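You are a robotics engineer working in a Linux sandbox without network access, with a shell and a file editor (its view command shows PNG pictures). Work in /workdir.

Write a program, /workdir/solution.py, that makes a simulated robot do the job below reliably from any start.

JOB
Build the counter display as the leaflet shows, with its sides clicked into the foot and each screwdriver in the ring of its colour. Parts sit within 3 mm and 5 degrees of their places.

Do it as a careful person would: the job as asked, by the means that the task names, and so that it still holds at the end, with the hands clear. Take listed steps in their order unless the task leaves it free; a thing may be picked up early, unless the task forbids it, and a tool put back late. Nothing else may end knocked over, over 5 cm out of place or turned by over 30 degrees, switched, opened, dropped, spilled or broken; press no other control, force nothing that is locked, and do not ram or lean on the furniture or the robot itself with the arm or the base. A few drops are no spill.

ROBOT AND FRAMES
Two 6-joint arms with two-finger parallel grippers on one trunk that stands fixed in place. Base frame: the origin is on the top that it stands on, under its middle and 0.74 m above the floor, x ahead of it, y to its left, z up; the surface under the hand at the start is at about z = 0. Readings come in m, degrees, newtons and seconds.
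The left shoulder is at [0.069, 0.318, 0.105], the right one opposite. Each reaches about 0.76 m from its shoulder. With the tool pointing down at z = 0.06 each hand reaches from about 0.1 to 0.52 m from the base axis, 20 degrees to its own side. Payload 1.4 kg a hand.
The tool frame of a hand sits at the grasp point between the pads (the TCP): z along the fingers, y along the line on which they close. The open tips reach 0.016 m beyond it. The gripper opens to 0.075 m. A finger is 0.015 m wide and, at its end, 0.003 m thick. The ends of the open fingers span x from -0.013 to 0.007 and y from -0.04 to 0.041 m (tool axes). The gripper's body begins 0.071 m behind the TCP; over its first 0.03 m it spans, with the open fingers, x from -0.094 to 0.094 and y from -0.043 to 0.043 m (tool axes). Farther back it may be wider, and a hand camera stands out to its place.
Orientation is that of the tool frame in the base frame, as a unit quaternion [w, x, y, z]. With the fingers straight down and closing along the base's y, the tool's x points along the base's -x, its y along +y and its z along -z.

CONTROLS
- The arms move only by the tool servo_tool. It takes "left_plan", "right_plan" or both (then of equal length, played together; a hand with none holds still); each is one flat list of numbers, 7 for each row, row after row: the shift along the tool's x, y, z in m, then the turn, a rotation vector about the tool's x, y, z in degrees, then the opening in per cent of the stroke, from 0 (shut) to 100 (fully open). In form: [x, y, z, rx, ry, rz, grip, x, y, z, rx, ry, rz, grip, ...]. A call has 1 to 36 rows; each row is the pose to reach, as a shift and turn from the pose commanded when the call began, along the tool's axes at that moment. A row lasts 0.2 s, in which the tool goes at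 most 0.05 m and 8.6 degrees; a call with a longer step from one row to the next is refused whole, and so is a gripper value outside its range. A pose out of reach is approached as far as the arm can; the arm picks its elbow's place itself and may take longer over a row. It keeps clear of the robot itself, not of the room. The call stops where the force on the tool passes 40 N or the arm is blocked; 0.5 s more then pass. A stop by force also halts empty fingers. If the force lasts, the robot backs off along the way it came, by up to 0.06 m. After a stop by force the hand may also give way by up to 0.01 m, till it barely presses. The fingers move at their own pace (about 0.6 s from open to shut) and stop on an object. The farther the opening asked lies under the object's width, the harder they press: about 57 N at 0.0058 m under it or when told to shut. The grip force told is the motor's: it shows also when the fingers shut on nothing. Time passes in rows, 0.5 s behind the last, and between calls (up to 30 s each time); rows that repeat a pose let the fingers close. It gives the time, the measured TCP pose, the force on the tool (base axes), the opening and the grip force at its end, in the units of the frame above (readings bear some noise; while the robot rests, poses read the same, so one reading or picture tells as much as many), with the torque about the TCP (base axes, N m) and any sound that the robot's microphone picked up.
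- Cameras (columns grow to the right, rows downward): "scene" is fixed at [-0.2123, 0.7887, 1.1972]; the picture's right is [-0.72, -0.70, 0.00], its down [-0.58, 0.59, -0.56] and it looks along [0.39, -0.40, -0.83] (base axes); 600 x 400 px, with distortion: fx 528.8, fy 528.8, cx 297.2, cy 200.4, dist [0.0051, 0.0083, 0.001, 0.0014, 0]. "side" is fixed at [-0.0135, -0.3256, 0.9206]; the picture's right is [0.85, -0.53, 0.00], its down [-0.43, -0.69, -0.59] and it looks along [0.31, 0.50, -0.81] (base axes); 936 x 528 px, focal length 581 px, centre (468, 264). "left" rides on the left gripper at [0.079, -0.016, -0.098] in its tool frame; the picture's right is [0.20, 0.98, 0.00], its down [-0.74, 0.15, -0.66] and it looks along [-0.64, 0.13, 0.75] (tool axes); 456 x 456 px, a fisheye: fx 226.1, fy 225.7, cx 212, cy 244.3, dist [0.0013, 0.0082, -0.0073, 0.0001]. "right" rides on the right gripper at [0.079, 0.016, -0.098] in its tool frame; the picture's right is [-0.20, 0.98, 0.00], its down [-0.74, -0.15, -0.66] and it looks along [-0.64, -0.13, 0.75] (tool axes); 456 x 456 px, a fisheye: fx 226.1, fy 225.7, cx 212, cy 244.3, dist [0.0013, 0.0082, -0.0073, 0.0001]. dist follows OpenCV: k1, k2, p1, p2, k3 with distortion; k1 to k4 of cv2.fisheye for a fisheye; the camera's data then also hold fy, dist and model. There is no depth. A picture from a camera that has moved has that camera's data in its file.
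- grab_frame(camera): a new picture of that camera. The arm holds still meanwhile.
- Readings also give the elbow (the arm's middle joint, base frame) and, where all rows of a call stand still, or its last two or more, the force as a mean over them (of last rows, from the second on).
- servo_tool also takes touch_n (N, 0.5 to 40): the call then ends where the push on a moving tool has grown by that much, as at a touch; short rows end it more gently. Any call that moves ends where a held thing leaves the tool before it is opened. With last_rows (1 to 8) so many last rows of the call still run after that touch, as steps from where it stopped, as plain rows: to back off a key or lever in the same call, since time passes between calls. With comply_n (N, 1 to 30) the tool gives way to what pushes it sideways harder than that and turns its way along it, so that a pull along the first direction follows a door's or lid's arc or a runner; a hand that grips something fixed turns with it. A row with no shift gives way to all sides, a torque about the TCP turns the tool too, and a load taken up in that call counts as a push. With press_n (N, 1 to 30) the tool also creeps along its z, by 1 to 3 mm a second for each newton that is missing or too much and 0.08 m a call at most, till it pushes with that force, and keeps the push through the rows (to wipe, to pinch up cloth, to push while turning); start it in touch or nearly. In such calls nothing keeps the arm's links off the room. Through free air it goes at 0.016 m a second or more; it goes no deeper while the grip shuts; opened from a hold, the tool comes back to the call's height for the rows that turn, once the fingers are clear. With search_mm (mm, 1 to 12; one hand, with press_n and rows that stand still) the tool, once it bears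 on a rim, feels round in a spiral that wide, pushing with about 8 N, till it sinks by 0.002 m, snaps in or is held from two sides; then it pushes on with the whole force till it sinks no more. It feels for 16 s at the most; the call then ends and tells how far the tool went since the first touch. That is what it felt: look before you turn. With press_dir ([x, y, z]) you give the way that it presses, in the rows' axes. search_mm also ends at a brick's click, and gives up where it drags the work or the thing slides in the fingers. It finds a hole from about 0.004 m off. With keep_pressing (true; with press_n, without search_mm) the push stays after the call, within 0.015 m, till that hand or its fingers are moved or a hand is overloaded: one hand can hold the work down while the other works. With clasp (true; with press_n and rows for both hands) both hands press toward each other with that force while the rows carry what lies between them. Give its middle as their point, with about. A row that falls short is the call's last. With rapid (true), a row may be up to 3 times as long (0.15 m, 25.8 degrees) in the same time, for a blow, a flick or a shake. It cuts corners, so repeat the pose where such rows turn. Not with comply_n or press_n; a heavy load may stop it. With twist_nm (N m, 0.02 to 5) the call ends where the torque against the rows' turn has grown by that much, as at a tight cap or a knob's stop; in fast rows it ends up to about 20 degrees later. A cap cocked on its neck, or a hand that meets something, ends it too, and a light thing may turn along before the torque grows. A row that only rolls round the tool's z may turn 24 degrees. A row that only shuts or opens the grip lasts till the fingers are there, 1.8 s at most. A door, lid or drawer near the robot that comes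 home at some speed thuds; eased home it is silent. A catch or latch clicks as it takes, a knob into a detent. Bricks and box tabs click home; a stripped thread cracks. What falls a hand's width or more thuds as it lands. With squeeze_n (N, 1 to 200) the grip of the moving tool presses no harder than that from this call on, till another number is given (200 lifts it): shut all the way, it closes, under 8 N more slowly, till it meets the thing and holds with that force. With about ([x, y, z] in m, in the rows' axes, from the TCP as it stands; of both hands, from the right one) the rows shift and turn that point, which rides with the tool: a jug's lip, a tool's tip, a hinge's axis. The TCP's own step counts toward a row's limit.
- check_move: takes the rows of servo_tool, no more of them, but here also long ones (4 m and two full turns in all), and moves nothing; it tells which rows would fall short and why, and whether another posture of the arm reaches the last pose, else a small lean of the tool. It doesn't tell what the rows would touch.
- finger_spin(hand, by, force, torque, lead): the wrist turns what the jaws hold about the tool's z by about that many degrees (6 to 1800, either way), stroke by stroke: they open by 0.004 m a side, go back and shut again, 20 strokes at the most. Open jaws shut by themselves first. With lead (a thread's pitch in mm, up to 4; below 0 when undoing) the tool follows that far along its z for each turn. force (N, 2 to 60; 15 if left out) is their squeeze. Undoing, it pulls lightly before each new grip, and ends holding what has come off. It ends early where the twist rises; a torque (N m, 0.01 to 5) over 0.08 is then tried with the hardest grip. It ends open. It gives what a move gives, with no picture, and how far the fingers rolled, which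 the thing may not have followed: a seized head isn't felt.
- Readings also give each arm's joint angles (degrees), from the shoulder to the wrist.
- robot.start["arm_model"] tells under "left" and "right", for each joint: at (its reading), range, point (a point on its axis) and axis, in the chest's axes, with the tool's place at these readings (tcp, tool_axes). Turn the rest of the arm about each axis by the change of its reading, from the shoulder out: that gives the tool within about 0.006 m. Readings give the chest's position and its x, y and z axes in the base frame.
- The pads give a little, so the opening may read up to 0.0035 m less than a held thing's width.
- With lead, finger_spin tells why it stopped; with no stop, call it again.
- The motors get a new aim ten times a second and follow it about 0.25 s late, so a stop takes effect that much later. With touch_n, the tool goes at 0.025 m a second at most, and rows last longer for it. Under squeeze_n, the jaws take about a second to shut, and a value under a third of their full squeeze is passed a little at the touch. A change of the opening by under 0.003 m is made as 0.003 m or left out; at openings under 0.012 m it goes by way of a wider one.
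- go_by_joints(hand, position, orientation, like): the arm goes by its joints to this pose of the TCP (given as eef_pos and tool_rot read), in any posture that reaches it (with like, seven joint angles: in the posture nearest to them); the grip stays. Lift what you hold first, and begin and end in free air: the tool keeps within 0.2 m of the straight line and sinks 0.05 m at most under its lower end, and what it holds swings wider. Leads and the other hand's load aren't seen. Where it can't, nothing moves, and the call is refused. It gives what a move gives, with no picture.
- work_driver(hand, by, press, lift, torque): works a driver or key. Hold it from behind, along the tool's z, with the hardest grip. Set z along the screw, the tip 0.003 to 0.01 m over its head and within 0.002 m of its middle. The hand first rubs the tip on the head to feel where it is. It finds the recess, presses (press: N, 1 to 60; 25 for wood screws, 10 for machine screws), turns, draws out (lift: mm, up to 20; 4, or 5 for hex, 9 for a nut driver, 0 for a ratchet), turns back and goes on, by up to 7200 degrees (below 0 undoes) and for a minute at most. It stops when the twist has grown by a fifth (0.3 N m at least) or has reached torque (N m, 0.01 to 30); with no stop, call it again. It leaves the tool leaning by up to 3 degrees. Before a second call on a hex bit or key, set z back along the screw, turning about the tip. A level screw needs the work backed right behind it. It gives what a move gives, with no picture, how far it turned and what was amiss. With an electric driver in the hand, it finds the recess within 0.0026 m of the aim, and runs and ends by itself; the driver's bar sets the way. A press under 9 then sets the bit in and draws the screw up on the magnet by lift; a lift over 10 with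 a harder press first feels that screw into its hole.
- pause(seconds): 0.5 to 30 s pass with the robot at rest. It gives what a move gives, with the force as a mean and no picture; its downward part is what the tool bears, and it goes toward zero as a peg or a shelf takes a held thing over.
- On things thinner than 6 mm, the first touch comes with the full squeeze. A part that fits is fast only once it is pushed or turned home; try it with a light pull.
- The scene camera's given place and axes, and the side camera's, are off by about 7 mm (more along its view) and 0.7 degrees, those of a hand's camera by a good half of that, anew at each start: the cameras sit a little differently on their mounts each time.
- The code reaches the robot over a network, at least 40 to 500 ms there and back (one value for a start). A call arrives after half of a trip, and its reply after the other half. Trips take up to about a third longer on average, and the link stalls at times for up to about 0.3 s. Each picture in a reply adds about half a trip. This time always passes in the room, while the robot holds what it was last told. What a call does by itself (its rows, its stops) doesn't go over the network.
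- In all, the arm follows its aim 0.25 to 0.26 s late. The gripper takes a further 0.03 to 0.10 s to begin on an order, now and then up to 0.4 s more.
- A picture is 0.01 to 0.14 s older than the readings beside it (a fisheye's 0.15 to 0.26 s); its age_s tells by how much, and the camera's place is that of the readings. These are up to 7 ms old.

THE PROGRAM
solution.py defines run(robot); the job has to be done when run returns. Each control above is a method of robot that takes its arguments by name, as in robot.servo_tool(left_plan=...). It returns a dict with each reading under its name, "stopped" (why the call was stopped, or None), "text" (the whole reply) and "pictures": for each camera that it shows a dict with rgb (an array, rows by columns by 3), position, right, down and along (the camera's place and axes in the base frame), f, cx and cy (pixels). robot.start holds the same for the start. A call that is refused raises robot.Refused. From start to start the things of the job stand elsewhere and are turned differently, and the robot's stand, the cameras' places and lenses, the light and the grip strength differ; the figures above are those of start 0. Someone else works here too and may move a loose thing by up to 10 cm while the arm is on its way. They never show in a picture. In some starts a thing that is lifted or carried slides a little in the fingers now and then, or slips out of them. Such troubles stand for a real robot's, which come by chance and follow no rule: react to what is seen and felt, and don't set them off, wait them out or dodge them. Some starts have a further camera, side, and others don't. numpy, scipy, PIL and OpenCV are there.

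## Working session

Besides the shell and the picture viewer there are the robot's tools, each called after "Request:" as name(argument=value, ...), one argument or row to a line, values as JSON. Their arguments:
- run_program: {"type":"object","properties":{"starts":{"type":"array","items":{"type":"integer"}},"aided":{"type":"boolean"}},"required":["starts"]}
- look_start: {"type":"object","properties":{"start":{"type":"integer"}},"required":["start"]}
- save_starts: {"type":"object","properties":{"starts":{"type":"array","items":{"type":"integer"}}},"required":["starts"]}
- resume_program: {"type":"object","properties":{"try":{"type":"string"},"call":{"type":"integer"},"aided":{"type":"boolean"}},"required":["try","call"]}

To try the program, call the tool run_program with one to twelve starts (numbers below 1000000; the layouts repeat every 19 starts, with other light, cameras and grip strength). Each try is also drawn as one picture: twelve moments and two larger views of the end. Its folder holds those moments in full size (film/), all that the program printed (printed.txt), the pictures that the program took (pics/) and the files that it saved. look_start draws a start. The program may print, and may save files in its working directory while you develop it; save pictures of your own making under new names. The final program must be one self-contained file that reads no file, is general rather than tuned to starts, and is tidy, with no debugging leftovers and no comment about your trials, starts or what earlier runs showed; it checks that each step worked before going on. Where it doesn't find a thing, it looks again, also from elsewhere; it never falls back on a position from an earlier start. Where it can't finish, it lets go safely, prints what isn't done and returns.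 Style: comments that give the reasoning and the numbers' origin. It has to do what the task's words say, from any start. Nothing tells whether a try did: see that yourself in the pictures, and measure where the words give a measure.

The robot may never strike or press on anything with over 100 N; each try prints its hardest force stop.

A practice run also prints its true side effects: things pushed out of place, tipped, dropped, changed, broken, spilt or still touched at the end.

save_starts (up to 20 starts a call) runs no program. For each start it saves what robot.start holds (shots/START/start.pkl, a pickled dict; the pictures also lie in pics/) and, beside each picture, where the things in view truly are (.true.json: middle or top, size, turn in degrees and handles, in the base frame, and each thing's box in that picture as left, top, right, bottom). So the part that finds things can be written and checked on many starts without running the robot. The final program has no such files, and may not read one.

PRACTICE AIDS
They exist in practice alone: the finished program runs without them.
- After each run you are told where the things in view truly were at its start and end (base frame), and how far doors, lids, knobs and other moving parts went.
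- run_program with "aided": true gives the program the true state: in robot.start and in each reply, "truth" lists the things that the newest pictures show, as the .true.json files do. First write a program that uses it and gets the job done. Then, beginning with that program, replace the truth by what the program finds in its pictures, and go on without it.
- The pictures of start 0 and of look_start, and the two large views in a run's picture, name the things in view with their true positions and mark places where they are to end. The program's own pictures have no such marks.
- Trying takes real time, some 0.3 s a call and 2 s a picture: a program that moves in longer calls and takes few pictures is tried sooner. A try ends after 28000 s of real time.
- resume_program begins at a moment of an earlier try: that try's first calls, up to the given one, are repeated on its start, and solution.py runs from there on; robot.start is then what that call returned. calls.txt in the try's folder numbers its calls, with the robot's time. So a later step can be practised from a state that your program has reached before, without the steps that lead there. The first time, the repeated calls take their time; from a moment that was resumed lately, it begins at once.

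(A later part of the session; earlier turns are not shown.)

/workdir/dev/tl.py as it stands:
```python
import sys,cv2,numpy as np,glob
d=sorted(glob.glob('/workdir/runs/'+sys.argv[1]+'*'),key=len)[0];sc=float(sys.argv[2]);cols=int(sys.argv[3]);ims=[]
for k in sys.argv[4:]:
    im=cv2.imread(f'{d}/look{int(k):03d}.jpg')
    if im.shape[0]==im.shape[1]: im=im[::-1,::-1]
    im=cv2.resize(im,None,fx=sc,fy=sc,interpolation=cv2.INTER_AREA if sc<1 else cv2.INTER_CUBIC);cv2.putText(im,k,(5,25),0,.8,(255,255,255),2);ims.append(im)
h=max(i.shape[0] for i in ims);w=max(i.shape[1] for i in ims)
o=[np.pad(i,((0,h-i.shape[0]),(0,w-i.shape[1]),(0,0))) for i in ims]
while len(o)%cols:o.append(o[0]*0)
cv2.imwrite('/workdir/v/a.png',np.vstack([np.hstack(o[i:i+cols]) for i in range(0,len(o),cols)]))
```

Request:
run_program(
  starts=[51,52,53,54,55,56,57,58,59,60,61,62],
)

```text
start 51: the program ran to its end; ended at 1236 s after 472 calls; force stops 0; side effects: none; picture: runs/038_start51/film.png
truly, at the start (base frame, m): display foot middle [0.326, 0.246, 0.013], turned -90.0 degrees; display sign middle [0.303, -0.102, 0.06], turned 3.0 degrees; green stubby screwdriver middle [0.181, 0.433, 0.013], turned 3.0 degrees; orange stubby screwdriver middle [0.167, 0.562, 0.013], turned -15.0 degrees; two-hole rail middle [0.176, 0.23, 0.007], turned -78.0 degrees; red screwdriver middle [0.366, 0.51, 0.013], turned 90.0 degrees; blue screwdriver middle [0.461, 0.584, 0.013], turned 104.0 degrees; yellow screwdriver middle [0.372, 0.438, 0.013], turned 94.0 degrees; three-hole rail middle [0.452, 0.267, 0.007], turned 91.0 degrees; stepped display side middle [0.254, 0.035, 0.101], turned -87.0 degrees; stepped display side middle [0.258, -0.035, 0.101],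 turned -87.0 degrees; clear model cover middle [0.425, -0.27, 0.012], turned -90.0 degrees; toothed ratchet wheel middle [0.275, -0.26, 0.025], turned -90.0 degrees; wide bronze bush middle [0.27, -0.35, 0.005], turned -90.0 degrees; yellow selector cam middle [0.265, -0.173, 0.029], turned -20.0 degrees; yellow bit holder carton middle [0.245, 0.81, 0.008], turned 5.0 degrees
truly, at the end (base frame, m): display foot middle [0.326, 0.247, 0.013], turned -90.0 degrees; display sign middle [0.377, 0.247, 0.216], turned -90.0 degrees; green stubby screwdriver middle [0.288, 0.285, 0.098], turned -133.0 degrees; orange stubby screwdriver middle [0.289, 0.209, 0.098], turned -82.0 degrees; two-hole rail middle [0.288, 0.247, 0.081], turned -90.0 degrees; red screwdriver middle [0.339, 0.318, 0.136], turned -129.0 degrees; blue screwdriver middle [0.34, 0.246, 0.136], turned -72.0 degrees; yellow screwdriver middle [0.339, 0.175, 0.136], turned -82.0 degrees; three-hole rail middle [0.339, 0.247, 0.129], turned -90.0 degrees; stepped display side middle [0.326, 0.357, 0.102], turned -90.0 degrees; stepped display side middle [0.327, 0.137, 0.102], turned -90.0 degrees; ratchet model base middle [0.325, -0.52, 0.037], turned -90.0 degrees; wide bronze bush middle [0.27, -0.35, 0.005], turned -90.0 degrees; toothed ratchet wheel middle [0.275, -0.26, 0.025], turned -90.0 degrees; green model pawl middle [0.317, -0.723, 0.011], turned -82.0 degrees; clear model cover middle [0.425, -0.27, 0.012], turned -90.0 degrees
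truly, parts that move: brown mailer right inner wall turns from 90 (shut) to 0 (open) degrees: -0 at the start, -0 to -0 on the way, -0 at the end
[153] The display is built.

start 52: the program ran to its end; ended at 1197 s after 492 calls; force stops 0; side effects: none; picture: runs/038_start52/film.png
truly, at the start (base frame, m): display foot middle [0.351, 0.12, 0.013], turned -92.0 degrees; display sign middle [0.309, -0.253, 0.06], turned 3.0 degrees; green stubby screwdriver middle [0.208, 0.296, 0.013], turned -17.0 degrees; orange stubby screwdriver middle [0.132, 0.444, 0.013], turned 3.0 degrees; two-hole rail middle [0.208, 0.092, 0.007], turned -76.0 degrees; red screwdriver middle [0.382, 0.372, 0.013], turned 93.0 degrees; blue screwdriver middle [0.375, 0.449, 0.013], turned 100.0 degrees; yellow screwdriver middle [0.382, 0.321, 0.013], turned 91.0 degrees; three-hole rail middle [0.465, 0.115, 0.007], turned -90.0 degrees; stepped display side middle [0.261, -0.116, 0.101], turned -87.0 degrees; stepped display side middle [0.265, -0.186, 0.101], turned -87.0 degrees; yellow selector cam middle [0.265, -0.323, 0.029], turned -20.0 degrees; clear model cover middle [0.425, -0.42, 0.012], turned -90.0 degrees; slotted panel rest middle [0.305, -0.183, 0.013], turned -87.0 degrees; toothed ratchet wheel middle [0.275, -0.41, 0.025], turned -90.0 degrees; display leaflet middle [0.603, 0.138, 0.133], turned -89.0 degrees
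truly, at the end (base frame, m): display foot middle [0.351, 0.12, 0.013], turned -92.0 degrees; display sign middle [0.401, 0.118, 0.216], turned 88.0 degrees; green stubby screwdriver middle [0.314, 0.158, 0.098], turned -101.0 degrees; orange stubby screwdriver middle [0.312, 0.083, 0.098], turned -100.0 degrees; two-hole rail middle [0.312, 0.121, 0.081], turned -92.0 degrees; red screwdriver middle [0.366, 0.191, 0.136], turned -164.0 degrees; blue screwdriver middle [0.363, 0.121, 0.136], turned -61.0 degrees; yellow screwdriver middle [0.36, 0.049, 0.136], turned -70.0 degrees; three-hole rail middle [0.363, 0.12, 0.129], turned -92.0 degrees; stepped display side middle [0.354, 0.23, 0.102], turned -91.0 degrees; stepped display side middle [0.348, 0.01, 0.102], turned -92.0 degrees; wide bronze bush middle [0.27, -0.5, 0.005], turned -90.0 degrees; toothed ratchet wheel middle [0.275, -0.41, 0.025], turned -90.0 degrees; yellow selector cam middle [0.265, -0.323, 0.029], turned -20.0 degrees; clear model cover middle [0.425, -0.42, 0.012], turned -90.0 degrees; ratchet model base middle [0.325, -0.67, 0.037], turned -90.0 degrees
truly, parts that move: brown mailer right inner wall turns from 90 (shut) to 0 (open) degrees: -0 at the start, -0 to -0 on the way, -0 at the end; brown mailer right wall top turns from 90 (shut) to 0 (open) degrees: -0 at the start, -0 to -0 on the way, -0 at the end; brown mailer right front ear turns from 90 (shut) to 0 (open) degrees: -0 at the start, -0 to -0 on the way, -0 at the end
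[168] The display is built.

start 53: the program ran to its end; ended at 2683 s after 964 calls; force stops 0; side effects: none; picture: runs/038_start53/film.png
truly, at the start (base frame, m): display foot middle [0.331, 0.259, 0.013], turned -95.0 degrees; display sign middle [0.325, -0.119, 0.06], turned -1.0 degrees; green stubby screwdriver middle [0.153, 0.468, 0.013], turned -18.0 degrees; orange stubby screwdriver middle [0.23, 0.577, 0.013], turned -8.0 degrees; two-hole rail middle [0.196, 0.218, 0.007], turned -81.0 degrees; red screwdriver middle [0.384, 0.523, 0.013], turned 94.0 degrees; blue screwdriver middle [0.415, 0.61, 0.013], turned 85.0 degrees; yellow screwdriver middle [0.385, 0.454, 0.013], turned 88.0 degrees; three-hole rail middle [0.458, 0.198, 0.007], turned -89.0 degrees; stepped display side middle [0.287, 0.021, 0.101], turned -91.0 degrees; stepped display side middle [0.286, -0.049, 0.101], turned -91.0 degrees; clear model cover middle [0.425, -0.27, 0.012], turned -90.0 degrees; toothed ratchet wheel middle [0.275, -0.26, 0.025], turned -90.0 degrees; wide bronze bush middle [0.27, -0.35, 0.005], turned -90.0 degrees; yellow selector cam middle [0.265, -0.173, 0.029], turned -20.0 degrees; yellow bit holder carton middle [0.245, 0.81, 0.008], turned 5.0 degrees
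truly, at the end (base frame, m): display foot middle [0.331, 0.259, 0.013], turned -95.0 degrees; display sign middle [0.381, 0.254, 0.216], turned -95.0 degrees; green stubby screwdriver middle [0.299, 0.266, 0.101], turned 46.0 degrees; orange stubby screwdriver middle [0.291, 0.225, 0.098], turned -73.0 degrees; two-hole rail middle [0.294, 0.262, 0.081], turned -95.0 degrees; red screwdriver middle [0.351, 0.329, 0.136], turned -117.0 degrees; blue screwdriver middle [0.344, 0.256, 0.136], turned -146.0 degrees; yellow screwdriver middle [0.337, 0.185, 0.136], turned -65.0 degrees; three-hole rail middle [0.344, 0.257, 0.129], turned -95.0 degrees; stepped display side middle [0.342, 0.368, 0.102], turned -96.0 degrees; stepped display side middle [0.321, 0.149, 0.102], turned -95.0 degrees; ratchet model base middle [0.325, -0.52, 0.037], turned -90.0 degrees; toothed ratchet wheel middle [0.275, -0.26, 0.025], turned -90.0 degrees; green model pawl middle [0.317, -0.723, 0.011], turned -82.0 degrees; clear model cover middle [0.425, -0.27, 0.012], turned -90.0 degrees; yellow selector cam middle [0.265, -0.173, 0.029], turned -20.0 degrees
truly, parts that move: brown mailer right inner wall turns from 90 (shut) to 0 (open) degrees: -0 at the start, -0 to -0 on the way, -0 at the end
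[175] install: the green driver is nowhere to be seen
[197] install: the green driver is nowhere to be seen
[219] install: the green driver is nowhere to be seen
[241] install: the green driver is nowhere to be seen
[263] install: the green driver is nowhere to be seen
[285] install: the green driver is nowhere to be seen
[307] install: the green driver is nowhere to be seen
[329] install: the green driver is nowhere to be seen
[329] Not done: green driver

start 54: the program ran to its end; ended at 1079 s after 500 calls; force stops 0; side effects: none; picture: runs/038_start54/film.png
truly, at the start (base frame, m): display foot middle [0.35, 0.343, 0.013], turned -94.0 degrees; display sign middle [0.367, 0.009, 0.06], turned 12.0 degrees; green stubby screwdriver middle [0.194, 0.553, 0.013], turned -10.0 degrees; orange stubby screwdriver middle [0.148, 0.678, 0.013], turned -13.0 degrees; two-hole rail middle [0.202, 0.347, 0.007], turned -75.0 degrees; red screwdriver middle [0.381, 0.617, 0.013], turned 88.0 degrees; blue screwdriver middle [0.383, 0.672, 0.013], turned 92.0 degrees; yellow screwdriver middle [0.369, 0.539, 0.013], turned 95.0 degrees; three-hole rail middle [0.478, 0.36, 0.007], turned -94.0 degrees; stepped display side middle [0.298, 0.137, 0.101], turned -78.0 degrees; stepped display side middle [0.313, 0.069, 0.101], turned -78.0 degrees; clear model cover middle [0.425, -0.17, 0.012], turned -90.0 degrees; wide bronze bush middle [0.27, -0.25, 0.005], turned -90.0 degrees; ratchet model base middle [0.325, -0.42, 0.037], turned -90.0 degrees; toothed ratchet wheel middle [0.275, -0.16, 0.025], turned -90.0 degrees; display leaflet middle [0.624, 0.365, 0.133], turned -90.0 degrees
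truly, at the end (base frame, m): display foot middle [0.35, 0.343, 0.013], turned -94.0 degrees; display sign middle [0.401, 0.341, 0.216], turned -94.0 degrees; green stubby screwdriver middle [0.316, 0.382, 0.098], turned -95.0 degrees; orange stubby screwdriver middle [0.311, 0.307, 0.098], turned -127.0 degrees; two-hole rail middle [0.313, 0.345, 0.081], turned -94.0 degrees; red screwdriver middle [0.366, 0.414, 0.136], turned -121.0 degrees; blue screwdriver middle [0.363, 0.341, 0.136], turned -132.0 degrees; yellow screwdriver middle [0.358, 0.27, 0.136], turned -145.0 degrees; three-hole rail middle [0.362, 0.342, 0.129], turned -93.0 degrees; stepped display side middle [0.357, 0.453, 0.102], turned -94.0 degrees; stepped display side middle [0.343, 0.233, 0.102], turned -93.0 degrees; ratchet model base middle [0.325, -0.42, 0.037], turned -90.0 degrees; green model pawl middle [0.317, -0.623, 0.011], turned -82.0 degrees; wide bronze bush middle [0.27, -0.25, 0.005], turned -90.0 degrees; red model pawl middle [0.323, -0.733, 0.011], turned -98.0 degrees; toothed ratchet wheel middle [0.275, -0.16, 0.025], turned -90.0 degrees
truly, parts that move: brown mailer right inner wall turns from 90 (shut) to 0 (open) degrees: -0 at the start, -0 to -0 on the way, -0 at the end
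[168] The display is built.

start 55: the program ran to its end; ended at 1319 s after 508 calls; force stops 0; side effects: none; picture: runs/038_start55/film.png
truly, at the start (base frame, m): display foot middle [0.346, 0.087, 0.013], turned -88.0 degrees; display sign middle [0.333, -0.256, 0.06], turned -2.0 degrees; green stubby screwdriver middle [0.226, 0.275, 0.013], turned -5.0 degrees; orange stubby screwdriver middle [0.147, 0.386, 0.013], turned 39.0 degrees; two-hole rail middle [0.154, 0.098, 0.007], turned 98.0 degrees; red screwdriver middle [0.369, 0.331, 0.013], turned 92.0 degrees; blue screwdriver middle [0.39, 0.412, 0.013], turned 97.0 degrees; yellow screwdriver middle [0.365, 0.254, 0.013], turned 89.0 degrees; three-hole rail middle [0.462, 0.08, 0.007], turned -87.0 degrees; stepped display side middle [0.298, -0.114, 0.101], turned -92.0 degrees; stepped display side middle [0.296, -0.184, 0.101], turned -92.0 degrees; clear model cover middle [0.425, -0.47, 0.012], turned -90.0 degrees; yellow selector cam middle [0.265, -0.373, 0.029], turned -20.0 degrees; toothed ratchet wheel middle [0.275, -0.46, 0.025], turned -90.0 degrees; wide bronze bush middle [0.27, -0.55, 0.005], turned -90.0 degrees; display leaflet middle [0.61, 0.158, 0.133], turned -91.0 degrees
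truly, at the end (base frame, m): display foot middle [0.346, 0.087, 0.013], turned -88.0 degrees; display sign middle [0.396, 0.088, 0.216], turned 92.0 degrees; green stubby screwdriver middle [0.307, 0.123, 0.098], turned -112.0 degrees; orange stubby screwdriver middle [0.308, 0.048, 0.098], turned -158.0 degrees; two-hole rail middle [0.307, 0.085, 0.081], turned -88.0 degrees; red screwdriver middle [0.355, 0.159, 0.136], turned -78.0 degrees; blue screwdriver middle [0.359, 0.086, 0.136], turned -67.0 degrees; yellow screwdriver middle [0.36, 0.015, 0.136], turned -86.0 degrees; three-hole rail middle [0.358, 0.087, 0.129], turned -88.0 degrees; stepped display side middle [0.342, 0.197, 0.102], turned -88.0 degrees; stepped display side middle [0.349, -0.023, 0.102], turned -88.0 degrees; toothed ratchet wheel middle [0.275, -0.46, 0.025], turned -90.0 degrees; yellow selector cam middle [0.265, -0.373, 0.029], turned -20.0 degrees; wide bronze bush middle [0.27, -0.55, 0.005], turned -90.0 degrees; yellow bit holder carton middle [0.245, 0.61, 0.008], turned 5.0 degrees; clear model cover middle [0.425, -0.47, 0.012], turned -90.0 degrees
truly, parts that move: brown mailer right inner wall turns from 90 (shut) to 0 (open) degrees: -0 at the start, -0 to -0 on the way, -0 at the end; brown mailer right wall top turns from 90 (shut) to 0 (open) degrees: -0 at the start, -0 to -0 on the way, -0 at the end
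[21] install: the left arm was held up
[24] install: the left arm was held up
[167] The display is built.

start 56: the program ran to its end; ended at 1630 s after 748 calls; force stops 0; side effects: none; picture: runs/038_start56/film.png
truly, at the start (base frame, m): display foot middle [0.345, -0.036, 0.013], turned 91.0 degrees; display sign middle [0.356, -0.389, 0.06], turned -1.0 degrees; green stubby screwdriver middle [0.137, 0.144, 0.013], turned -17.0 degrees; orange stubby screwdriver middle [0.154, 0.285, 0.013], turned 22.0 degrees; two-hole rail middle [0.144, -0.062, 0.007], turned 72.0 degrees; red screwdriver middle [0.374, 0.214, 0.013], turned 97.0 degrees; blue screwdriver middle [0.411, 0.297, 0.013], turned 106.0 degrees; yellow screwdriver middle [0.366, 0.147, 0.013], turned 93.0 degrees; three-hole rail middle [0.476, -0.019, 0.007], turned -84.0 degrees; stepped display side middle [0.318, -0.248, 0.101], turned -91.0 degrees; stepped display side middle [0.317, -0.318, 0.101], turned -91.0 degrees; slotted panel rest middle [0.357, -0.319, 0.013], turned -91.0 degrees; yellow selector cam middle [0.265, -0.473, 0.029], turned -20.0 degrees; green grease tin middle [0.395, 0.52, 0.008], turned -90.0 degrees; yellow bit holder carton middle [0.245, 0.51, 0.008], turned 5.0 degrees; clear model cover middle [0.425, -0.57, 0.012], turned -90.0 degrees
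truly, at the end (base frame, m): display foot middle [0.335, -0.047, 0.013], turned -96.0 degrees; display sign middle [0.385, -0.052, 0.216], turned 84.0 degrees; green stubby screwdriver middle [0.3, -0.005, 0.098], turned -124.0 degrees; orange stubby screwdriver middle [0.292, -0.08, 0.098], turned -129.0 degrees; two-hole rail middle [0.297, -0.043, 0.081], turned -96.0 degrees; red screwdriver middle [0.354, 0.023, 0.136], turned -73.0 degrees; blue screwdriver middle [0.347, -0.048, 0.136], turned -61.0 degrees; yellow screwdriver middle [0.341, -0.119, 0.136], turned -95.0 degrees; three-hole rail middle [0.347, -0.049, 0.129], turned -96.0 degrees; stepped display side middle [0.346, 0.062, 0.102], turned -96.0 degrees; stepped display side middle [0.324, -0.157, 0.102], turned -96.0 degrees; yellow selector cam middle [0.265, -0.473, 0.029], turned -20.0 degrees; yellow bit holder carton middle [0.245, 0.51, 0.008], turned 5.0 degrees; toothed ratchet wheel middle [0.275, -0.56, 0.025], turned -90.0 degrees; brown mailer right inner wall middle [0.25, 0.629, 0.002], turned to -0.0 degrees (shut 90.0, open 0.0); brown mailer right wall top middle [0.25, 0.66, 0.002], turned to -0.0 degrees (shut 90.0, open 0.0)
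truly, parts that move: brown mailer right inner wall turns from 90 (shut) to 0 (open) degrees: -0 at the start, -0 to -0 on the way, -0 at the end; brown mailer right wall top turns from 90 (shut) to 0 (open) degrees: -0 at the start, -0 to -0 on the way, -0 at the end; brown mailer right front ear turns from 90 (shut) to 0 (open) degrees: -0 at the start, -0 to -0 on the way, -0 at the end; brown mailer right outer wall turns from 90 (shut) to 0 (open) degrees: -0 at the start, -0 to -0 on the way, -0 at the end
[69] install: the left arm was held up
[71] install: the left arm was held up
[71] install: the left arm was held up
[71] install: the left arm was held up
[71] install: the left arm was held up
[213] The display is built.

start 57: the program ran to its end; ended at 1130 s after 492 calls; force stops 0; side effects: none; picture: runs/038_start57/film.png
truly, at the start (base frame, m): display foot middle [0.331, 0.159, 0.013], turned -79.0 degrees; display sign middle [0.37, -0.194, 0.06], turned 11.0 degrees; green stubby screwdriver middle [0.22, 0.363, 0.013], turned -1.0 degrees; orange stubby screwdriver middle [0.157, 0.452, 0.013], turned 7.0 degrees; two-hole rail middle [0.151, 0.21, 0.007], turned 96.0 degrees; red screwdriver middle [0.366, 0.425, 0.013], turned 92.0 degrees; blue screwdriver middle [0.466, 0.491, 0.013], turned 89.0 degrees; yellow screwdriver middle [0.4, 0.356, 0.013], turned 95.0 degrees; three-hole rail middle [0.489, 0.133, 0.007], turned -88.0 degrees; stepped display side middle [0.304, -0.064, 0.101], turned -79.0 degrees; stepped display side middle [0.318, -0.133, 0.101], turned -79.0 degrees; yellow bit holder carton middle [0.245, 0.71, 0.008], turned 5.0 degrees; clear model cover middle [0.425, -0.37, 0.012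], turned -90.0 degrees; yellow selector cam middle [0.265, -0.273, 0.029], turned -20.0 degrees; toothed ratchet wheel middle [0.275, -0.36, 0.025], turned -90.0 degrees; slotted panel rest middle [0.357, -0.125, 0.013], turned -79.0 degrees
truly, at the end (base frame, m): display foot middle [0.331, 0.159, 0.013], turned -79.0 degrees; display sign middle [0.381, 0.168, 0.216], turned 101.0 degrees; green stubby screwdriver middle [0.287, 0.188, 0.098], turned -79.0 degrees; orange stubby screwdriver middle [0.301, 0.113, 0.098], turned -111.0 degrees; two-hole rail middle [0.294, 0.151, 0.081], turned -79.0 degrees; red screwdriver middle [0.331, 0.231, 0.136], turned -148.0 degrees; blue screwdriver middle [0.343, 0.162, 0.136], turned -70.0 degrees; yellow screwdriver middle [0.358, 0.091, 0.136], turned -66.0 degrees; three-hole rail middle [0.344, 0.161, 0.129], turned -79.0 degrees; stepped display side middle [0.31, 0.267, 0.102], turned -79.0 degrees; stepped display side middle [0.353, 0.051, 0.102], turned -79.0 degrees; wide bronze bush middle [0.27, -0.45, 0.005], turned -90.0 degrees; toothed ratchet wheel middle [0.275, -0.36, 0.025], turned -90.0 degrees; ratchet model base middle [0.325, -0.62, 0.037], turned -90.0 degrees; yellow selector cam middle [0.265, -0.273, 0.029], turned -20.0 degrees; yellow bit holder carton middle [0.245, 0.71, 0.008], turned 5.0 degrees
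truly, parts that move: brown mailer right inner wall turns from 90 (shut) to 0 (open) degrees: -0 at the start, -0 to -0 on the way, -0 at the end; brown mailer right wall top turns from 90 (shut) to 0 (open) degrees: -0 at the start, -0 to -0 on the way, -0 at the end
[155] The display is built.

start 58: the program ran to its end; ended at 1109 s after 511 calls; force stops 0; side effects: none; picture: runs/038_start58/film.png
truly, at the start (base frame, m): display foot middle [0.326, 0.371, 0.013], turned -96.0 degrees; display sign middle [0.284, 0.012, 0.06], turned -7.0 degrees; green stubby screwdriver middle [0.209, 0.505, 0.013], turned 6.0 degrees; orange stubby screwdriver middle [0.229, 0.685, 0.013], turned 0.0 degrees; two-hole rail middle [0.132, 0.547, 0.007], turned 87.0 degrees; red screwdriver middle [0.369, 0.609, 0.013], turned 92.0 degrees; blue screwdriver middle [0.395, 0.694, 0.013], turned 90.0 degrees; yellow screwdriver middle [0.378, 0.544, 0.013], turned 91.0 degrees; three-hole rail middle [0.458, 0.354, 0.007], turned 91.0 degrees; stepped display side middle [0.261, 0.156, 0.101], turned -97.0 degrees; stepped display side middle [0.253, 0.086, 0.101], turned -97.0 degrees; clear model cover middle [0.425, -0.17, 0.012], turned -90.0 degrees; wide bronze bush middle [0.27, -0.25, 0.005], turned -90.0 degrees; ratchet model base middle [0.325, -0.42, 0.037], turned -90.0 degrees; toothed ratchet wheel middle [0.275, -0.16, 0.025], turned -90.0 degrees; display leaflet middle [0.612, 0.378, 0.133], turned -90.0 degrees
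truly, at the end (base frame, m): display foot middle [0.326, 0.371, 0.013], turned -96.0 degrees; display sign middle [0.376, 0.366, 0.216], turned -96.0 degrees; green stubby screwdriver middle [0.293, 0.412, 0.098], turned -100.0 degrees; orange stubby screwdriver middle [0.285, 0.338, 0.098], turned -118.0 degrees; two-hole rail middle [0.289, 0.375, 0.081], turned -96.0 degrees; red screwdriver middle [0.346, 0.44, 0.136], turned -116.0 degrees; blue screwdriver middle [0.339, 0.369, 0.136], turned -124.0 degrees; yellow screwdriver middle [0.33, 0.298, 0.136], turned -148.0 degrees; three-hole rail middle [0.338, 0.369, 0.129], turned -96.0 degrees; stepped display side middle [0.338, 0.48, 0.102], turned -96.0 degrees; stepped display side middle [0.314, 0.261, 0.102], turned -96.0 degrees; ratchet model base middle [0.325, -0.42, 0.037], turned -90.0 degrees; green model pawl middle [0.317, -0.623, 0.011], turned -82.0 degrees; wide bronze bush middle [0.27, -0.25, 0.005], turned -90.0 degrees; red model pawl middle [0.323, -0.733, 0.011], turned -98.0 degrees; toothed ratchet wheel middle [0.275, -0.16, 0.025], turned -90.0 degrees
truly, parts that move: brown mailer right inner wall turns from 90 (shut) to 0 (open) degrees: -0 at the start, -0 to -0 on the way, -0 at the end
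[165] The display is built.

start 59: the program ran to its end; ended at 1429 s after 676 calls; force stops 0; side effects: none; picture: runs/038_start59/film.png
truly, at the start (base frame, m): display foot middle [0.279, 0.293, 0.013], turned 5.0 degrees; display sign middle [0.341, 0.0, 0.06], turned 4.0 degrees; green stubby screwdriver middle [0.232, 0.556, 0.013], turned -17.0 degrees; orange stubby screwdriver middle [0.23, 0.689, 0.013], turned -7.0 degrees; two-hole rail middle [0.133, 0.521, 0.007], turned 80.0 degrees; red screwdriver middle [0.395, 0.625, 0.013], turned 86.0 degrees; blue screwdriver middle [0.368, 0.684, 0.013], turned 91.0 degrees; yellow screwdriver middle [0.38, 0.56, 0.013], turned 91.0 degrees; three-hole rail middle [0.463, 0.376, 0.007], turned -92.0 degrees; stepped display side middle [0.292, 0.138, 0.101], turned -86.0 degrees; stepped display side middle [0.296, 0.068, 0.101], turned -86.0 degrees; clear model cover middle [0.425, -0.17, 0.012], turned -90.0 degrees; wide bronze bush middle [0.27, -0.25, 0.005], turned -90.0 degrees; ratchet model base middle [0.325, -0.42, 0.037], turned -90.0 degrees; toothed ratchet wheel middle [0.275, -0.16, 0.025], turned -90.0 degrees; display leaflet middle [0.609, 0.362, 0.133], turned -89.0 degrees
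truly, at the end (base frame, m): display foot middle [0.316, 0.326, 0.013], turned -93.0 degrees; display sign middle [0.367, 0.324, 0.216], turned -93.0 degrees; green stubby screwdriver middle [0.281, 0.366, 0.098], turned -115.0 degrees; orange stubby screwdriver middle [0.277, 0.291, 0.098], turned -136.0 degrees; two-hole rail middle [0.278, 0.328, 0.081], turned -93.0 degrees; red screwdriver middle [0.333, 0.397, 0.136], turned -100.0 degrees; blue screwdriver middle [0.33, 0.324, 0.136], turned -133.0 degrees; yellow screwdriver middle [0.326, 0.254, 0.136], turned -140.0 degrees; three-hole rail middle [0.329, 0.325, 0.129], turned -93.0 degrees; stepped display side middle [0.322, 0.436, 0.102], turned -93.0 degrees; stepped display side middle [0.311, 0.216, 0.102], turned -92.0 degrees; ratchet model base middle [0.325, -0.42, 0.037], turned -90.0 degrees; green model pawl middle [0.317, -0.623, 0.011], turned -82.0 degrees; wide bronze bush middle [0.27, -0.25, 0.005], turned -90.0 degrees; red model pawl middle [0.323, -0.733, 0.011], turned -98.0 degrees; toothed ratchet wheel middle [0.275, -0.16, 0.025], turned -90.0 degrees
truly, parts that move: brown mailer right inner wall turns from 90 (shut) to 0 (open) degrees: -0 at the start, -0 to -0 on the way, -0 at the end
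[109] install: the sign jams
[207] The display is built.

start 60: the program ran to its end; ended at 1116 s after 459 calls; force stops 0; side effects: none; picture: runs/038_start60/film.png
truly, at the start (base frame, m): display foot middle [0.351, 0.159, 0.013], turned -95.0 degrees; display sign middle [0.288, -0.156, 0.06], turned 1.0 degrees; green stubby screwdriver middle [0.223, 0.362, 0.013], turned -3.0 degrees; orange stubby screwdriver middle [0.197, 0.488, 0.013], turned 36.0 degrees; two-hole rail middle [0.162, 0.228, 0.007], turned 88.0 degrees; red screwdriver middle [0.365, 0.433, 0.013], turned 90.0 degrees; blue screwdriver middle [0.44, 0.514, 0.013], turned 87.0 degrees; yellow screwdriver middle [0.388, 0.38, 0.013], turned 87.0 degrees; three-hole rail middle [0.465, 0.165, 0.007], turned -90.0 degrees; stepped display side middle [0.247, -0.016, 0.101], turned -89.0 degrees; stepped display side middle [0.248, -0.086, 0.101], turned -89.0 degrees; clear model cover middle [0.425, -0.37, 0.012], turned -90.0 degrees; yellow selector cam middle [0.265, -0.273, 0.029], turned -20.0 degrees; toothed ratchet wheel middle [0.275, -0.36, 0.025], turned -90.0 degrees; yellow bit holder carton middle [0.245, 0.71, 0.008], turned 5.0 degrees; wide bronze bush middle [0.27, -0.45, 0.005], turned -90.0 degrees
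truly, at the end (base frame, m): display foot middle [0.351, 0.159, 0.013], turned -95.0 degrees; display sign middle [0.401, 0.154, 0.216], turned 85.0 degrees; green stubby screwdriver middle [0.316, 0.2, 0.098], turned -77.0 degrees; orange stubby screwdriver middle [0.31, 0.125, 0.098], turned -107.0 degrees; two-hole rail middle [0.313, 0.163, 0.081], turned -95.0 degrees; red screwdriver middle [0.37, 0.229, 0.136], turned -154.0 degrees; blue screwdriver middle [0.364, 0.158, 0.136], turned -65.0 degrees; yellow screwdriver middle [0.358, 0.085, 0.136], turned -74.0 degrees; three-hole rail middle [0.363, 0.158, 0.129], turned -95.0 degrees; stepped display side middle [0.36, 0.269, 0.102], turned -95.0 degrees; stepped display side middle [0.341, 0.05, 0.102], turned -95.0 degrees; wide bronze bush middle [0.27, -0.45, 0.005], turned -90.0 degrees; toothed ratchet wheel middle [0.275, -0.36, 0.025], turned -90.0 degrees; ratchet model base middle [0.325, -0.62, 0.037], turned -90.0 degrees; yellow bit holder carton middle [0.245, 0.71, 0.008], turned 5.0 degrees; yellow selector cam middle [0.265, -0.273, 0.029], turned -20.0 degrees
truly, parts that move: brown mailer right inner wall turns from 90 (shut) to 0 (open) degrees: -0 at the start, -0 to -0 on the way, -0 at the end
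[155] The display is built.

start 61: the program ran to its end; ended at 1374 s after 577 calls; force stops 0; side effects: none; picture: runs/038_start61/film.png
truly, at the start (base frame, m): display foot middle [0.337, 0.365, 0.013], turned -85.0 degrees; display sign middle [0.243, 0.029, 0.06], turned -7.0 degrees; green stubby screwdriver middle [0.167, 0.582, 0.013], turned -6.0 degrees; orange stubby screwdriver middle [0.208, 0.696, 0.013], turned 11.0 degrees; two-hole rail middle [0.176, 0.378, 0.007], turned -92.0 degrees; red screwdriver middle [0.369, 0.622, 0.013], turned 92.0 degrees; blue screwdriver middle [0.46, 0.696, 0.013], turned 85.0 degrees; yellow screwdriver middle [0.371, 0.556, 0.013], turned 80.0 degrees; three-hole rail middle [0.465, 0.365, 0.007], turned -90.0 degrees; stepped display side middle [0.219, 0.172, 0.101], turned -97.0 degrees; stepped display side middle [0.211, 0.103, 0.101], turned -97.0 degrees; clear model cover middle [0.425, -0.17, 0.012], turned -90.0 degrees; wide bronze bush middle [0.27, -0.25, 0.005], turned -90.0 degrees; ratchet model base middle [0.325, -0.42, 0.037], turned -90.0 degrees; toothed ratchet wheel middle [0.275, -0.16, 0.025], turned -90.0 degrees; model leaflet middle [0.624, -0.42, 0.133], turned -90.0 degrees
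truly, at the end (base frame, m): display foot middle [0.337, 0.365, 0.013], turned -85.0 degrees; display sign middle [0.387, 0.371, 0.216], turned -84.0 degrees; green stubby screwdriver middle [0.297, 0.4, 0.098], turned -116.0 degrees; orange stubby screwdriver middle [0.304, 0.325, 0.098], turned -115.0 degrees; two-hole rail middle [0.3, 0.361, 0.081], turned -85.0 degrees; red screwdriver middle [0.344, 0.438, 0.136], turned -169.0 degrees; blue screwdriver middle [0.35, 0.367, 0.136], turned -92.0 degrees; yellow screwdriver middle [0.357, 0.294, 0.136], turned -44.0 degrees; three-hole rail middle [0.35, 0.366, 0.129], turned -85.0 degrees; stepped display side middle [0.327, 0.474, 0.102], turned -85.0 degrees; stepped display side middle [0.348, 0.255, 0.102], turned -84.0 degrees; ratchet model base middle [0.325, -0.42, 0.037], turned -90.0 degrees; green model pawl middle [0.317, -0.623, 0.011], turned -82.0 degrees; red model pawl middle [0.323, -0.733, 0.011], turned -98.0 degrees; toothed ratchet wheel middle [0.275, -0.16, 0.025], turned -90.0 degrees; model leaflet middle [0.624, -0.42, 0.133], turned -90.0 degrees
truly, parts that move: brown mailer right inner wall turns from 90 (shut) to 0 (open) degrees: -0 at the start, -0 to -0 on the way, -0 at the end; brown mailer right wall top turns from 90 (shut) to 0 (open) degrees: -0 at the start, -0 to -0 on the way, -0 at the end; brown mailer right outer wall turns from 90 (shut) to 0 (open) degrees: -0 at the start, -0 to -0 on the way, -0 at the end
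[119] install: the left arm was stopped: stopped in row 10 (left hand): the held thing left the tool; the commanded pose is now the measured one
[150] install: the left arm was stopped: stopped in row 6 (left hand): the held thing left the tool; the commanded pose is now the measured one
[183] The display is built.

start 62: the program ran to its end; ended at 896 s after 402 calls; force stops 0; side effects: none; picture: runs/038_start62/film.png
truly, at the start (base frame, m): display foot middle [0.338, 0.181, 0.013], turned -93.0 degrees; display sign middle [0.354, -0.192, 0.06], turned -5.0 degrees; green stubby screwdriver middle [0.208, 0.299, 0.013], turned 0.0 degrees; orange stubby screwdriver middle [0.15, 0.445, 0.013], turned 16.0 degrees; two-hole rail middle [0.098, 0.157, 0.007], turned 171.0 degrees; red screwdriver middle [0.384, 0.421, 0.013], turned 94.0 degrees; blue screwdriver middle [0.464, 0.501, 0.013], turned 97.0 degrees; yellow screwdriver middle [0.394, 0.354, 0.013], turned 90.0 degrees; three-hole rail middle [0.458, 0.153, 0.007], turned -95.0 degrees; stepped display side middle [0.327, -0.048, 0.101], turned -95.0 degrees; stepped display side middle [0.32, -0.118, 0.101], turned -95.0 degrees; clear model cover middle [0.425, -0.37, 0.012], turned -90.0 degrees; yellow selector cam middle [0.265, -0.273, 0.029], turned -20.0 degrees; toothed ratchet wheel middle [0.275, -0.36, 0.025], turned -90.0 degrees; slotted panel rest middle [0.36, -0.122, 0.013], turned -95.0 degrees; wide bronze bush middle [0.27, -0.45, 0.005], turned -90.0 degrees
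truly, at the end (base frame, m): display foot middle [0.338, 0.181, 0.013], turned -93.0 degrees; display sign middle [0.389, 0.179, 0.216], turned 87.0 degrees; green stubby screwdriver middle [0.303, 0.221, 0.098], turned -74.0 degrees; orange stubby screwdriver middle [0.299, 0.145, 0.098], turned -96.0 degrees; two-hole rail middle [0.301, 0.183, 0.081], turned -93.0 degrees; red screwdriver middle [0.355, 0.253, 0.136], turned -132.0 degrees; blue screwdriver middle [0.35, 0.18, 0.136], turned -63.0 degrees; yellow screwdriver middle [0.348, 0.109, 0.136], turned -86.0 degrees; three-hole rail middle [0.351, 0.181, 0.129], turned -93.0 degrees; stepped display side middle [0.343, 0.291, 0.102], turned -93.0 degrees; stepped display side middle [0.333, 0.071, 0.102], turned -92.0 degrees; wide bronze bush middle [0.27, -0.45, 0.005], turned -90.0 degrees; toothed ratchet wheel middle [0.275, -0.36, 0.025], turned -90.0 degrees; ratchet model base middle [0.325, -0.62, 0.037], turned -90.0 degrees; yellow selector cam middle [0.265, -0.273, 0.029], turned -20.0 degrees; yellow bit holder carton middle [0.245, 0.71, 0.008], turned 5.0 degrees
truly, parts that move: brown mailer right inner wall turns from 90 (shut) to 0 (open) degrees: -0 at the start, -0 to -0 on the way, -0 at the end
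[141] The display is built.
```

```bash
cd /workdir; n=$(grep -n "INSTALL green" runs/038_start53/log.txt | head -1 | cut -d: -f1); sed -n "$n,+48p" runs/038_start53/log.txt | sed 's/leaflet:[^ ]* //; s/first:.*three:/three:/' | cut -c1-200
```

```text
INSTALL green driver t 944.4 call 421
 PICK green driver left at [ 7.  0. 34.] z [-0.94  0.   -0.34] x [ 0.34 -0.   -0.94]
  look 135 left c428 t973 [-0.1 -0.2  1.  -0.1 -0.1  0.1] foot:0.97/23 green:0.90/72
  look 136 left c430 t975 [ 0.  -0.2 -0.1 -0.  -0.  -0. ] foot:1.00/23 green:0.89/72
  look 137 left c432 t977 [ 0. -0.  0. -0. -0. -0.] green:0.00/75
   clamp w 0.0046 [-0.   0.  -0.7  0.  -0.3 -0. ]
  look 138 left c438 t985 [ 0.1 -0.  -0.  -0.   0.  -0. ] green:0.00/55 foot:0.90/23
     refit green driver 0
  look 139 left c438 t985 [ 0.   0.  -0.1  0.   0.  -0. ] green:0.00/55 foot:0.93/23
     in hand w 0.0046 [-0.   0.  -0.7  0.  -0.3 -0. ]
checkpoint green_above call 443 time 1012.0
  look 140 left c444 t1012 [-0.8 -0.9 -0.1 -0.2  0.2 -0. ] foot:0.43/31 green:0.04/55 rest:0.97/14 sign:0.74/84 three:0.90/99 two:0.81/233 yellow:0.90/72 blue:0.96/57 red:0.69/82 orange:0.71/56
     refit green driver 0.15
  look 141 left c444 t1012 [-0.1 -0.   0.  -0.   0.   0. ] foot:0.43/31 green:0.04/55 rest:0.97/14 sign:0.75/84 three:0.90/99 two:0.81/233 yellow:0.90/72 blue:0.96/57 red:0.68/82 orange:0.71/56
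  look 142 right c445 t1012 [ 0.8 -0.1  0.3 -0.2  0.2 -0.2] green:0.02/57 foot:0.71/134 rest:0.99/40 sign:0.71/63 three:0.80/198 two:0.88/245 yellow:0.97/54 blue:0.82/71 red:0.66/53 orange:0.89/38
     refit green driver 0.27
  look 143 right c445 t1012 [-0. -0. -0. -0.  0.  0.] green:0.12/57 foot:0.70/134 rest:0.99/40 sign:0.71/63 three:0.80/198 two:0.89/245 yellow:0.97/54 blue:0.82/71 red:0.67/53 orange:0.89/38
     in hand w 0.0046 [-0.   0.  -0.7  0.  -0.3 -0. ]
     seen [ 1.4  0.6 57.8] rot [-0.2  0.2  0.1]
  look 144 left c447 t1020 [ 0.1 -0.   0.2  0.  -0.  -0.1] green:0.07/55 foot:0.65/57 rest:0.96/17 sign:0.60/95 three:0.92/99 two:0.80/222 yellow:0.91/67 blue:0.98/45 red:0.81/71 orange:0.77/59
     refit green driver 0.21
  look 145 left c447 t1020 [ 0.  0.  0.  0. -0. -0.] green:0.07/55 foot:0.64/57 rest:0.96/17 sign:0.62/95 three:0.92/99 two:0.81/222 yellow:0.91/67 blue:0.98/45 red:0.81/71 orange:0.77/59
  look 146 right c448 t1020 [ 0.   0.  -0.1  0.   0.   0. ] green:0.16/56 foot:0.69/134 rest:0.99/40 sign:0.66/67 three:0.76/188 two:0.89/245 yellow:0.97/54 blue:0.85/71 red:0.61/57 orange:0.84/38
     refit green driver 0.36
  look 147 right c448 t1020 [ 0. -0. -0.  0. -0.  0.] green:0.16/56 foot:0.67/134 rest:0.99/40 sign:0.66/67 three:0.76/188 two:0.88/245 yellow:0.97/54 blue:0.85/71 red:0.61/57 orange:0.84/38
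     in hand w 0.0046 [-0.   0.  -0.7  0.  -0.3 -0. ]
     seen [ 0.1  0.2 46.3] rot [-0.3  0.1 -0.1]
     bear (0,) [-0.7  0.7 34. ] rot [-0.2  0.2 -0. ] F [-1.1 -0.5  0. ]
  look 148 left c453 t1032 [-0.4 -0.4 -0.1 -0.   0.1 -0. ] green:0.14/51 foot:0.73/90 rest:0.96/19 sign:0.52/94 three:0.95/93 two:0.81/168 yellow:0.79/70 blue:0.82/45 red:0.68/71 orange:0.85/61
     refit green driver 0.28
  look 149 left c453 t1032 [ 0.1  0.   0.  -0.   0.  -0. ] green:0.14/51 foot:0.71/90 rest:0.96/19 sign:0.53/94 three:0.95/93 two:0.80/167 yellow:0.78/70 blue:0.82/45 red:0.69/71 orange:0.85/61
  look 150 right c454 t1032 [-0.  0. -0.  0.  0. -0.] green:0.02/51 foot:0.68/134 rest:0.98/40 sign:0.62/72 three:0.72/173 two:0.90/245 yellow:0.98/55 blue:0.84/71 red:0.59/62 orange:0.89/38
     refit green driver 0.41
  look 151 right c454 t1032 [ 0. -0. -0. -0. -0. -0.] green:0.07/51 foot:0.69/134 rest:0.98/40 sign:0.62/72 three:0.71/173 two:0.90/245 yellow:0.98/55 blue:0.84/71 red:0.59/62 orange:0.89/38
     in hand w 0.0046 [-0.   0.  -0.7  0.  -0.3 -0. ]
     seen [-1.   0.3 33.7] rot [-0.2  0.2  0.1]
     bear (np.float64(0.0),) [-2.   0.8 23.6] rot [-0.2  0.1 -0. ] F [-0.1 -0.1 -0.1]
     bear (1.2,) [-3.8  1.6 -2.1] rot [ 0.3 -0.9  0. ] F [-0.3  0.5  0.3]
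checkpoint green_in call 456 time 1041.2
  look 152 right c459 t1044 [ 0.1  0.1 -0.1 -0.  -0.   0. ] orange:0.20/39 green:0.00/43 foot:0.69/135 rest:0.98/40 sign:0.70/74 three:0.81/202 two:0.81/229 yellow:0.98/55 blue:0.83/70 red:0.78/65
     refit green driver 0.2
  look 153 right c459 t1044 [ 0.1 -0.  -0.  -0.  -0.   0. ] orange:0.20/39 green:0.00/43 foot:0.68/135 rest:0.98/40 sign:0.70/74 three:0.81/202 two:0.81/229 yellow:0.98/55 blue:0.83/70 red:0.80/65
  look 154 left c460 t1044 [-1.3 -1.3  0.2 -0.3  0.1  0.2] green:0.09/54 foot:0.59/159 rest:0.92/28 sign:0.56/72 three:0.90/98 two:0.98/103 yellow:0.78/53 blue:0.70/34 red:0.90/56 orange:0.76/58
     refit green driver 0.26
  look 155 left c460 t1044 [-0.1 -0.  -0.  -0.  -0.   0. ] green:0.09/54 foot:0.58/159 rest:0.92/28 sign:0.56/72 three:0.90/98 two:0.98/103 yellow:0.79/53 blue:0.70/34 red:0.88/57 orange:0.78/58
  look 156 left c464 t1071 [-0.8  0.7 -1.4  0.3  0.4 -0.2] second:0.34/16 green:0.00/52 foot:0.58/95 sign:0.76/62 three:0.77/69 two:0.78/172 yellow:0.87/51 blue:0.98/45 red:1.00/38 orange:0.75/49
     refit green driver 0.13
  look 157 left c464 t1071 [-0.   0.  -0.1  0.   0.   0. ] second:0.30/16 green:0.00/52 foot:0.57/95 sign:0.76/62 three:0.77/69 two:0.78/172 yellow:0.87/51 blue:0.99/54 red:1.00/38 orange:0.75/49
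  look 158 right c468 t1090 [-0.7 -0.1  0.8  0.   0.1 -0.1] orange:0.29/40 green:0.00/47 foot:0.64/103 rest:0.98/28 sign:0.99/67 three:0.67/66 two:0.82/147 yellow:1.00/7 blue:0.86/73 red:0.78/49
```

```bash
cd /workdir; python3 dev/tl.py 038_start53 0.55 3 136 137 139 143 151 153
```

```text
(no output)
```

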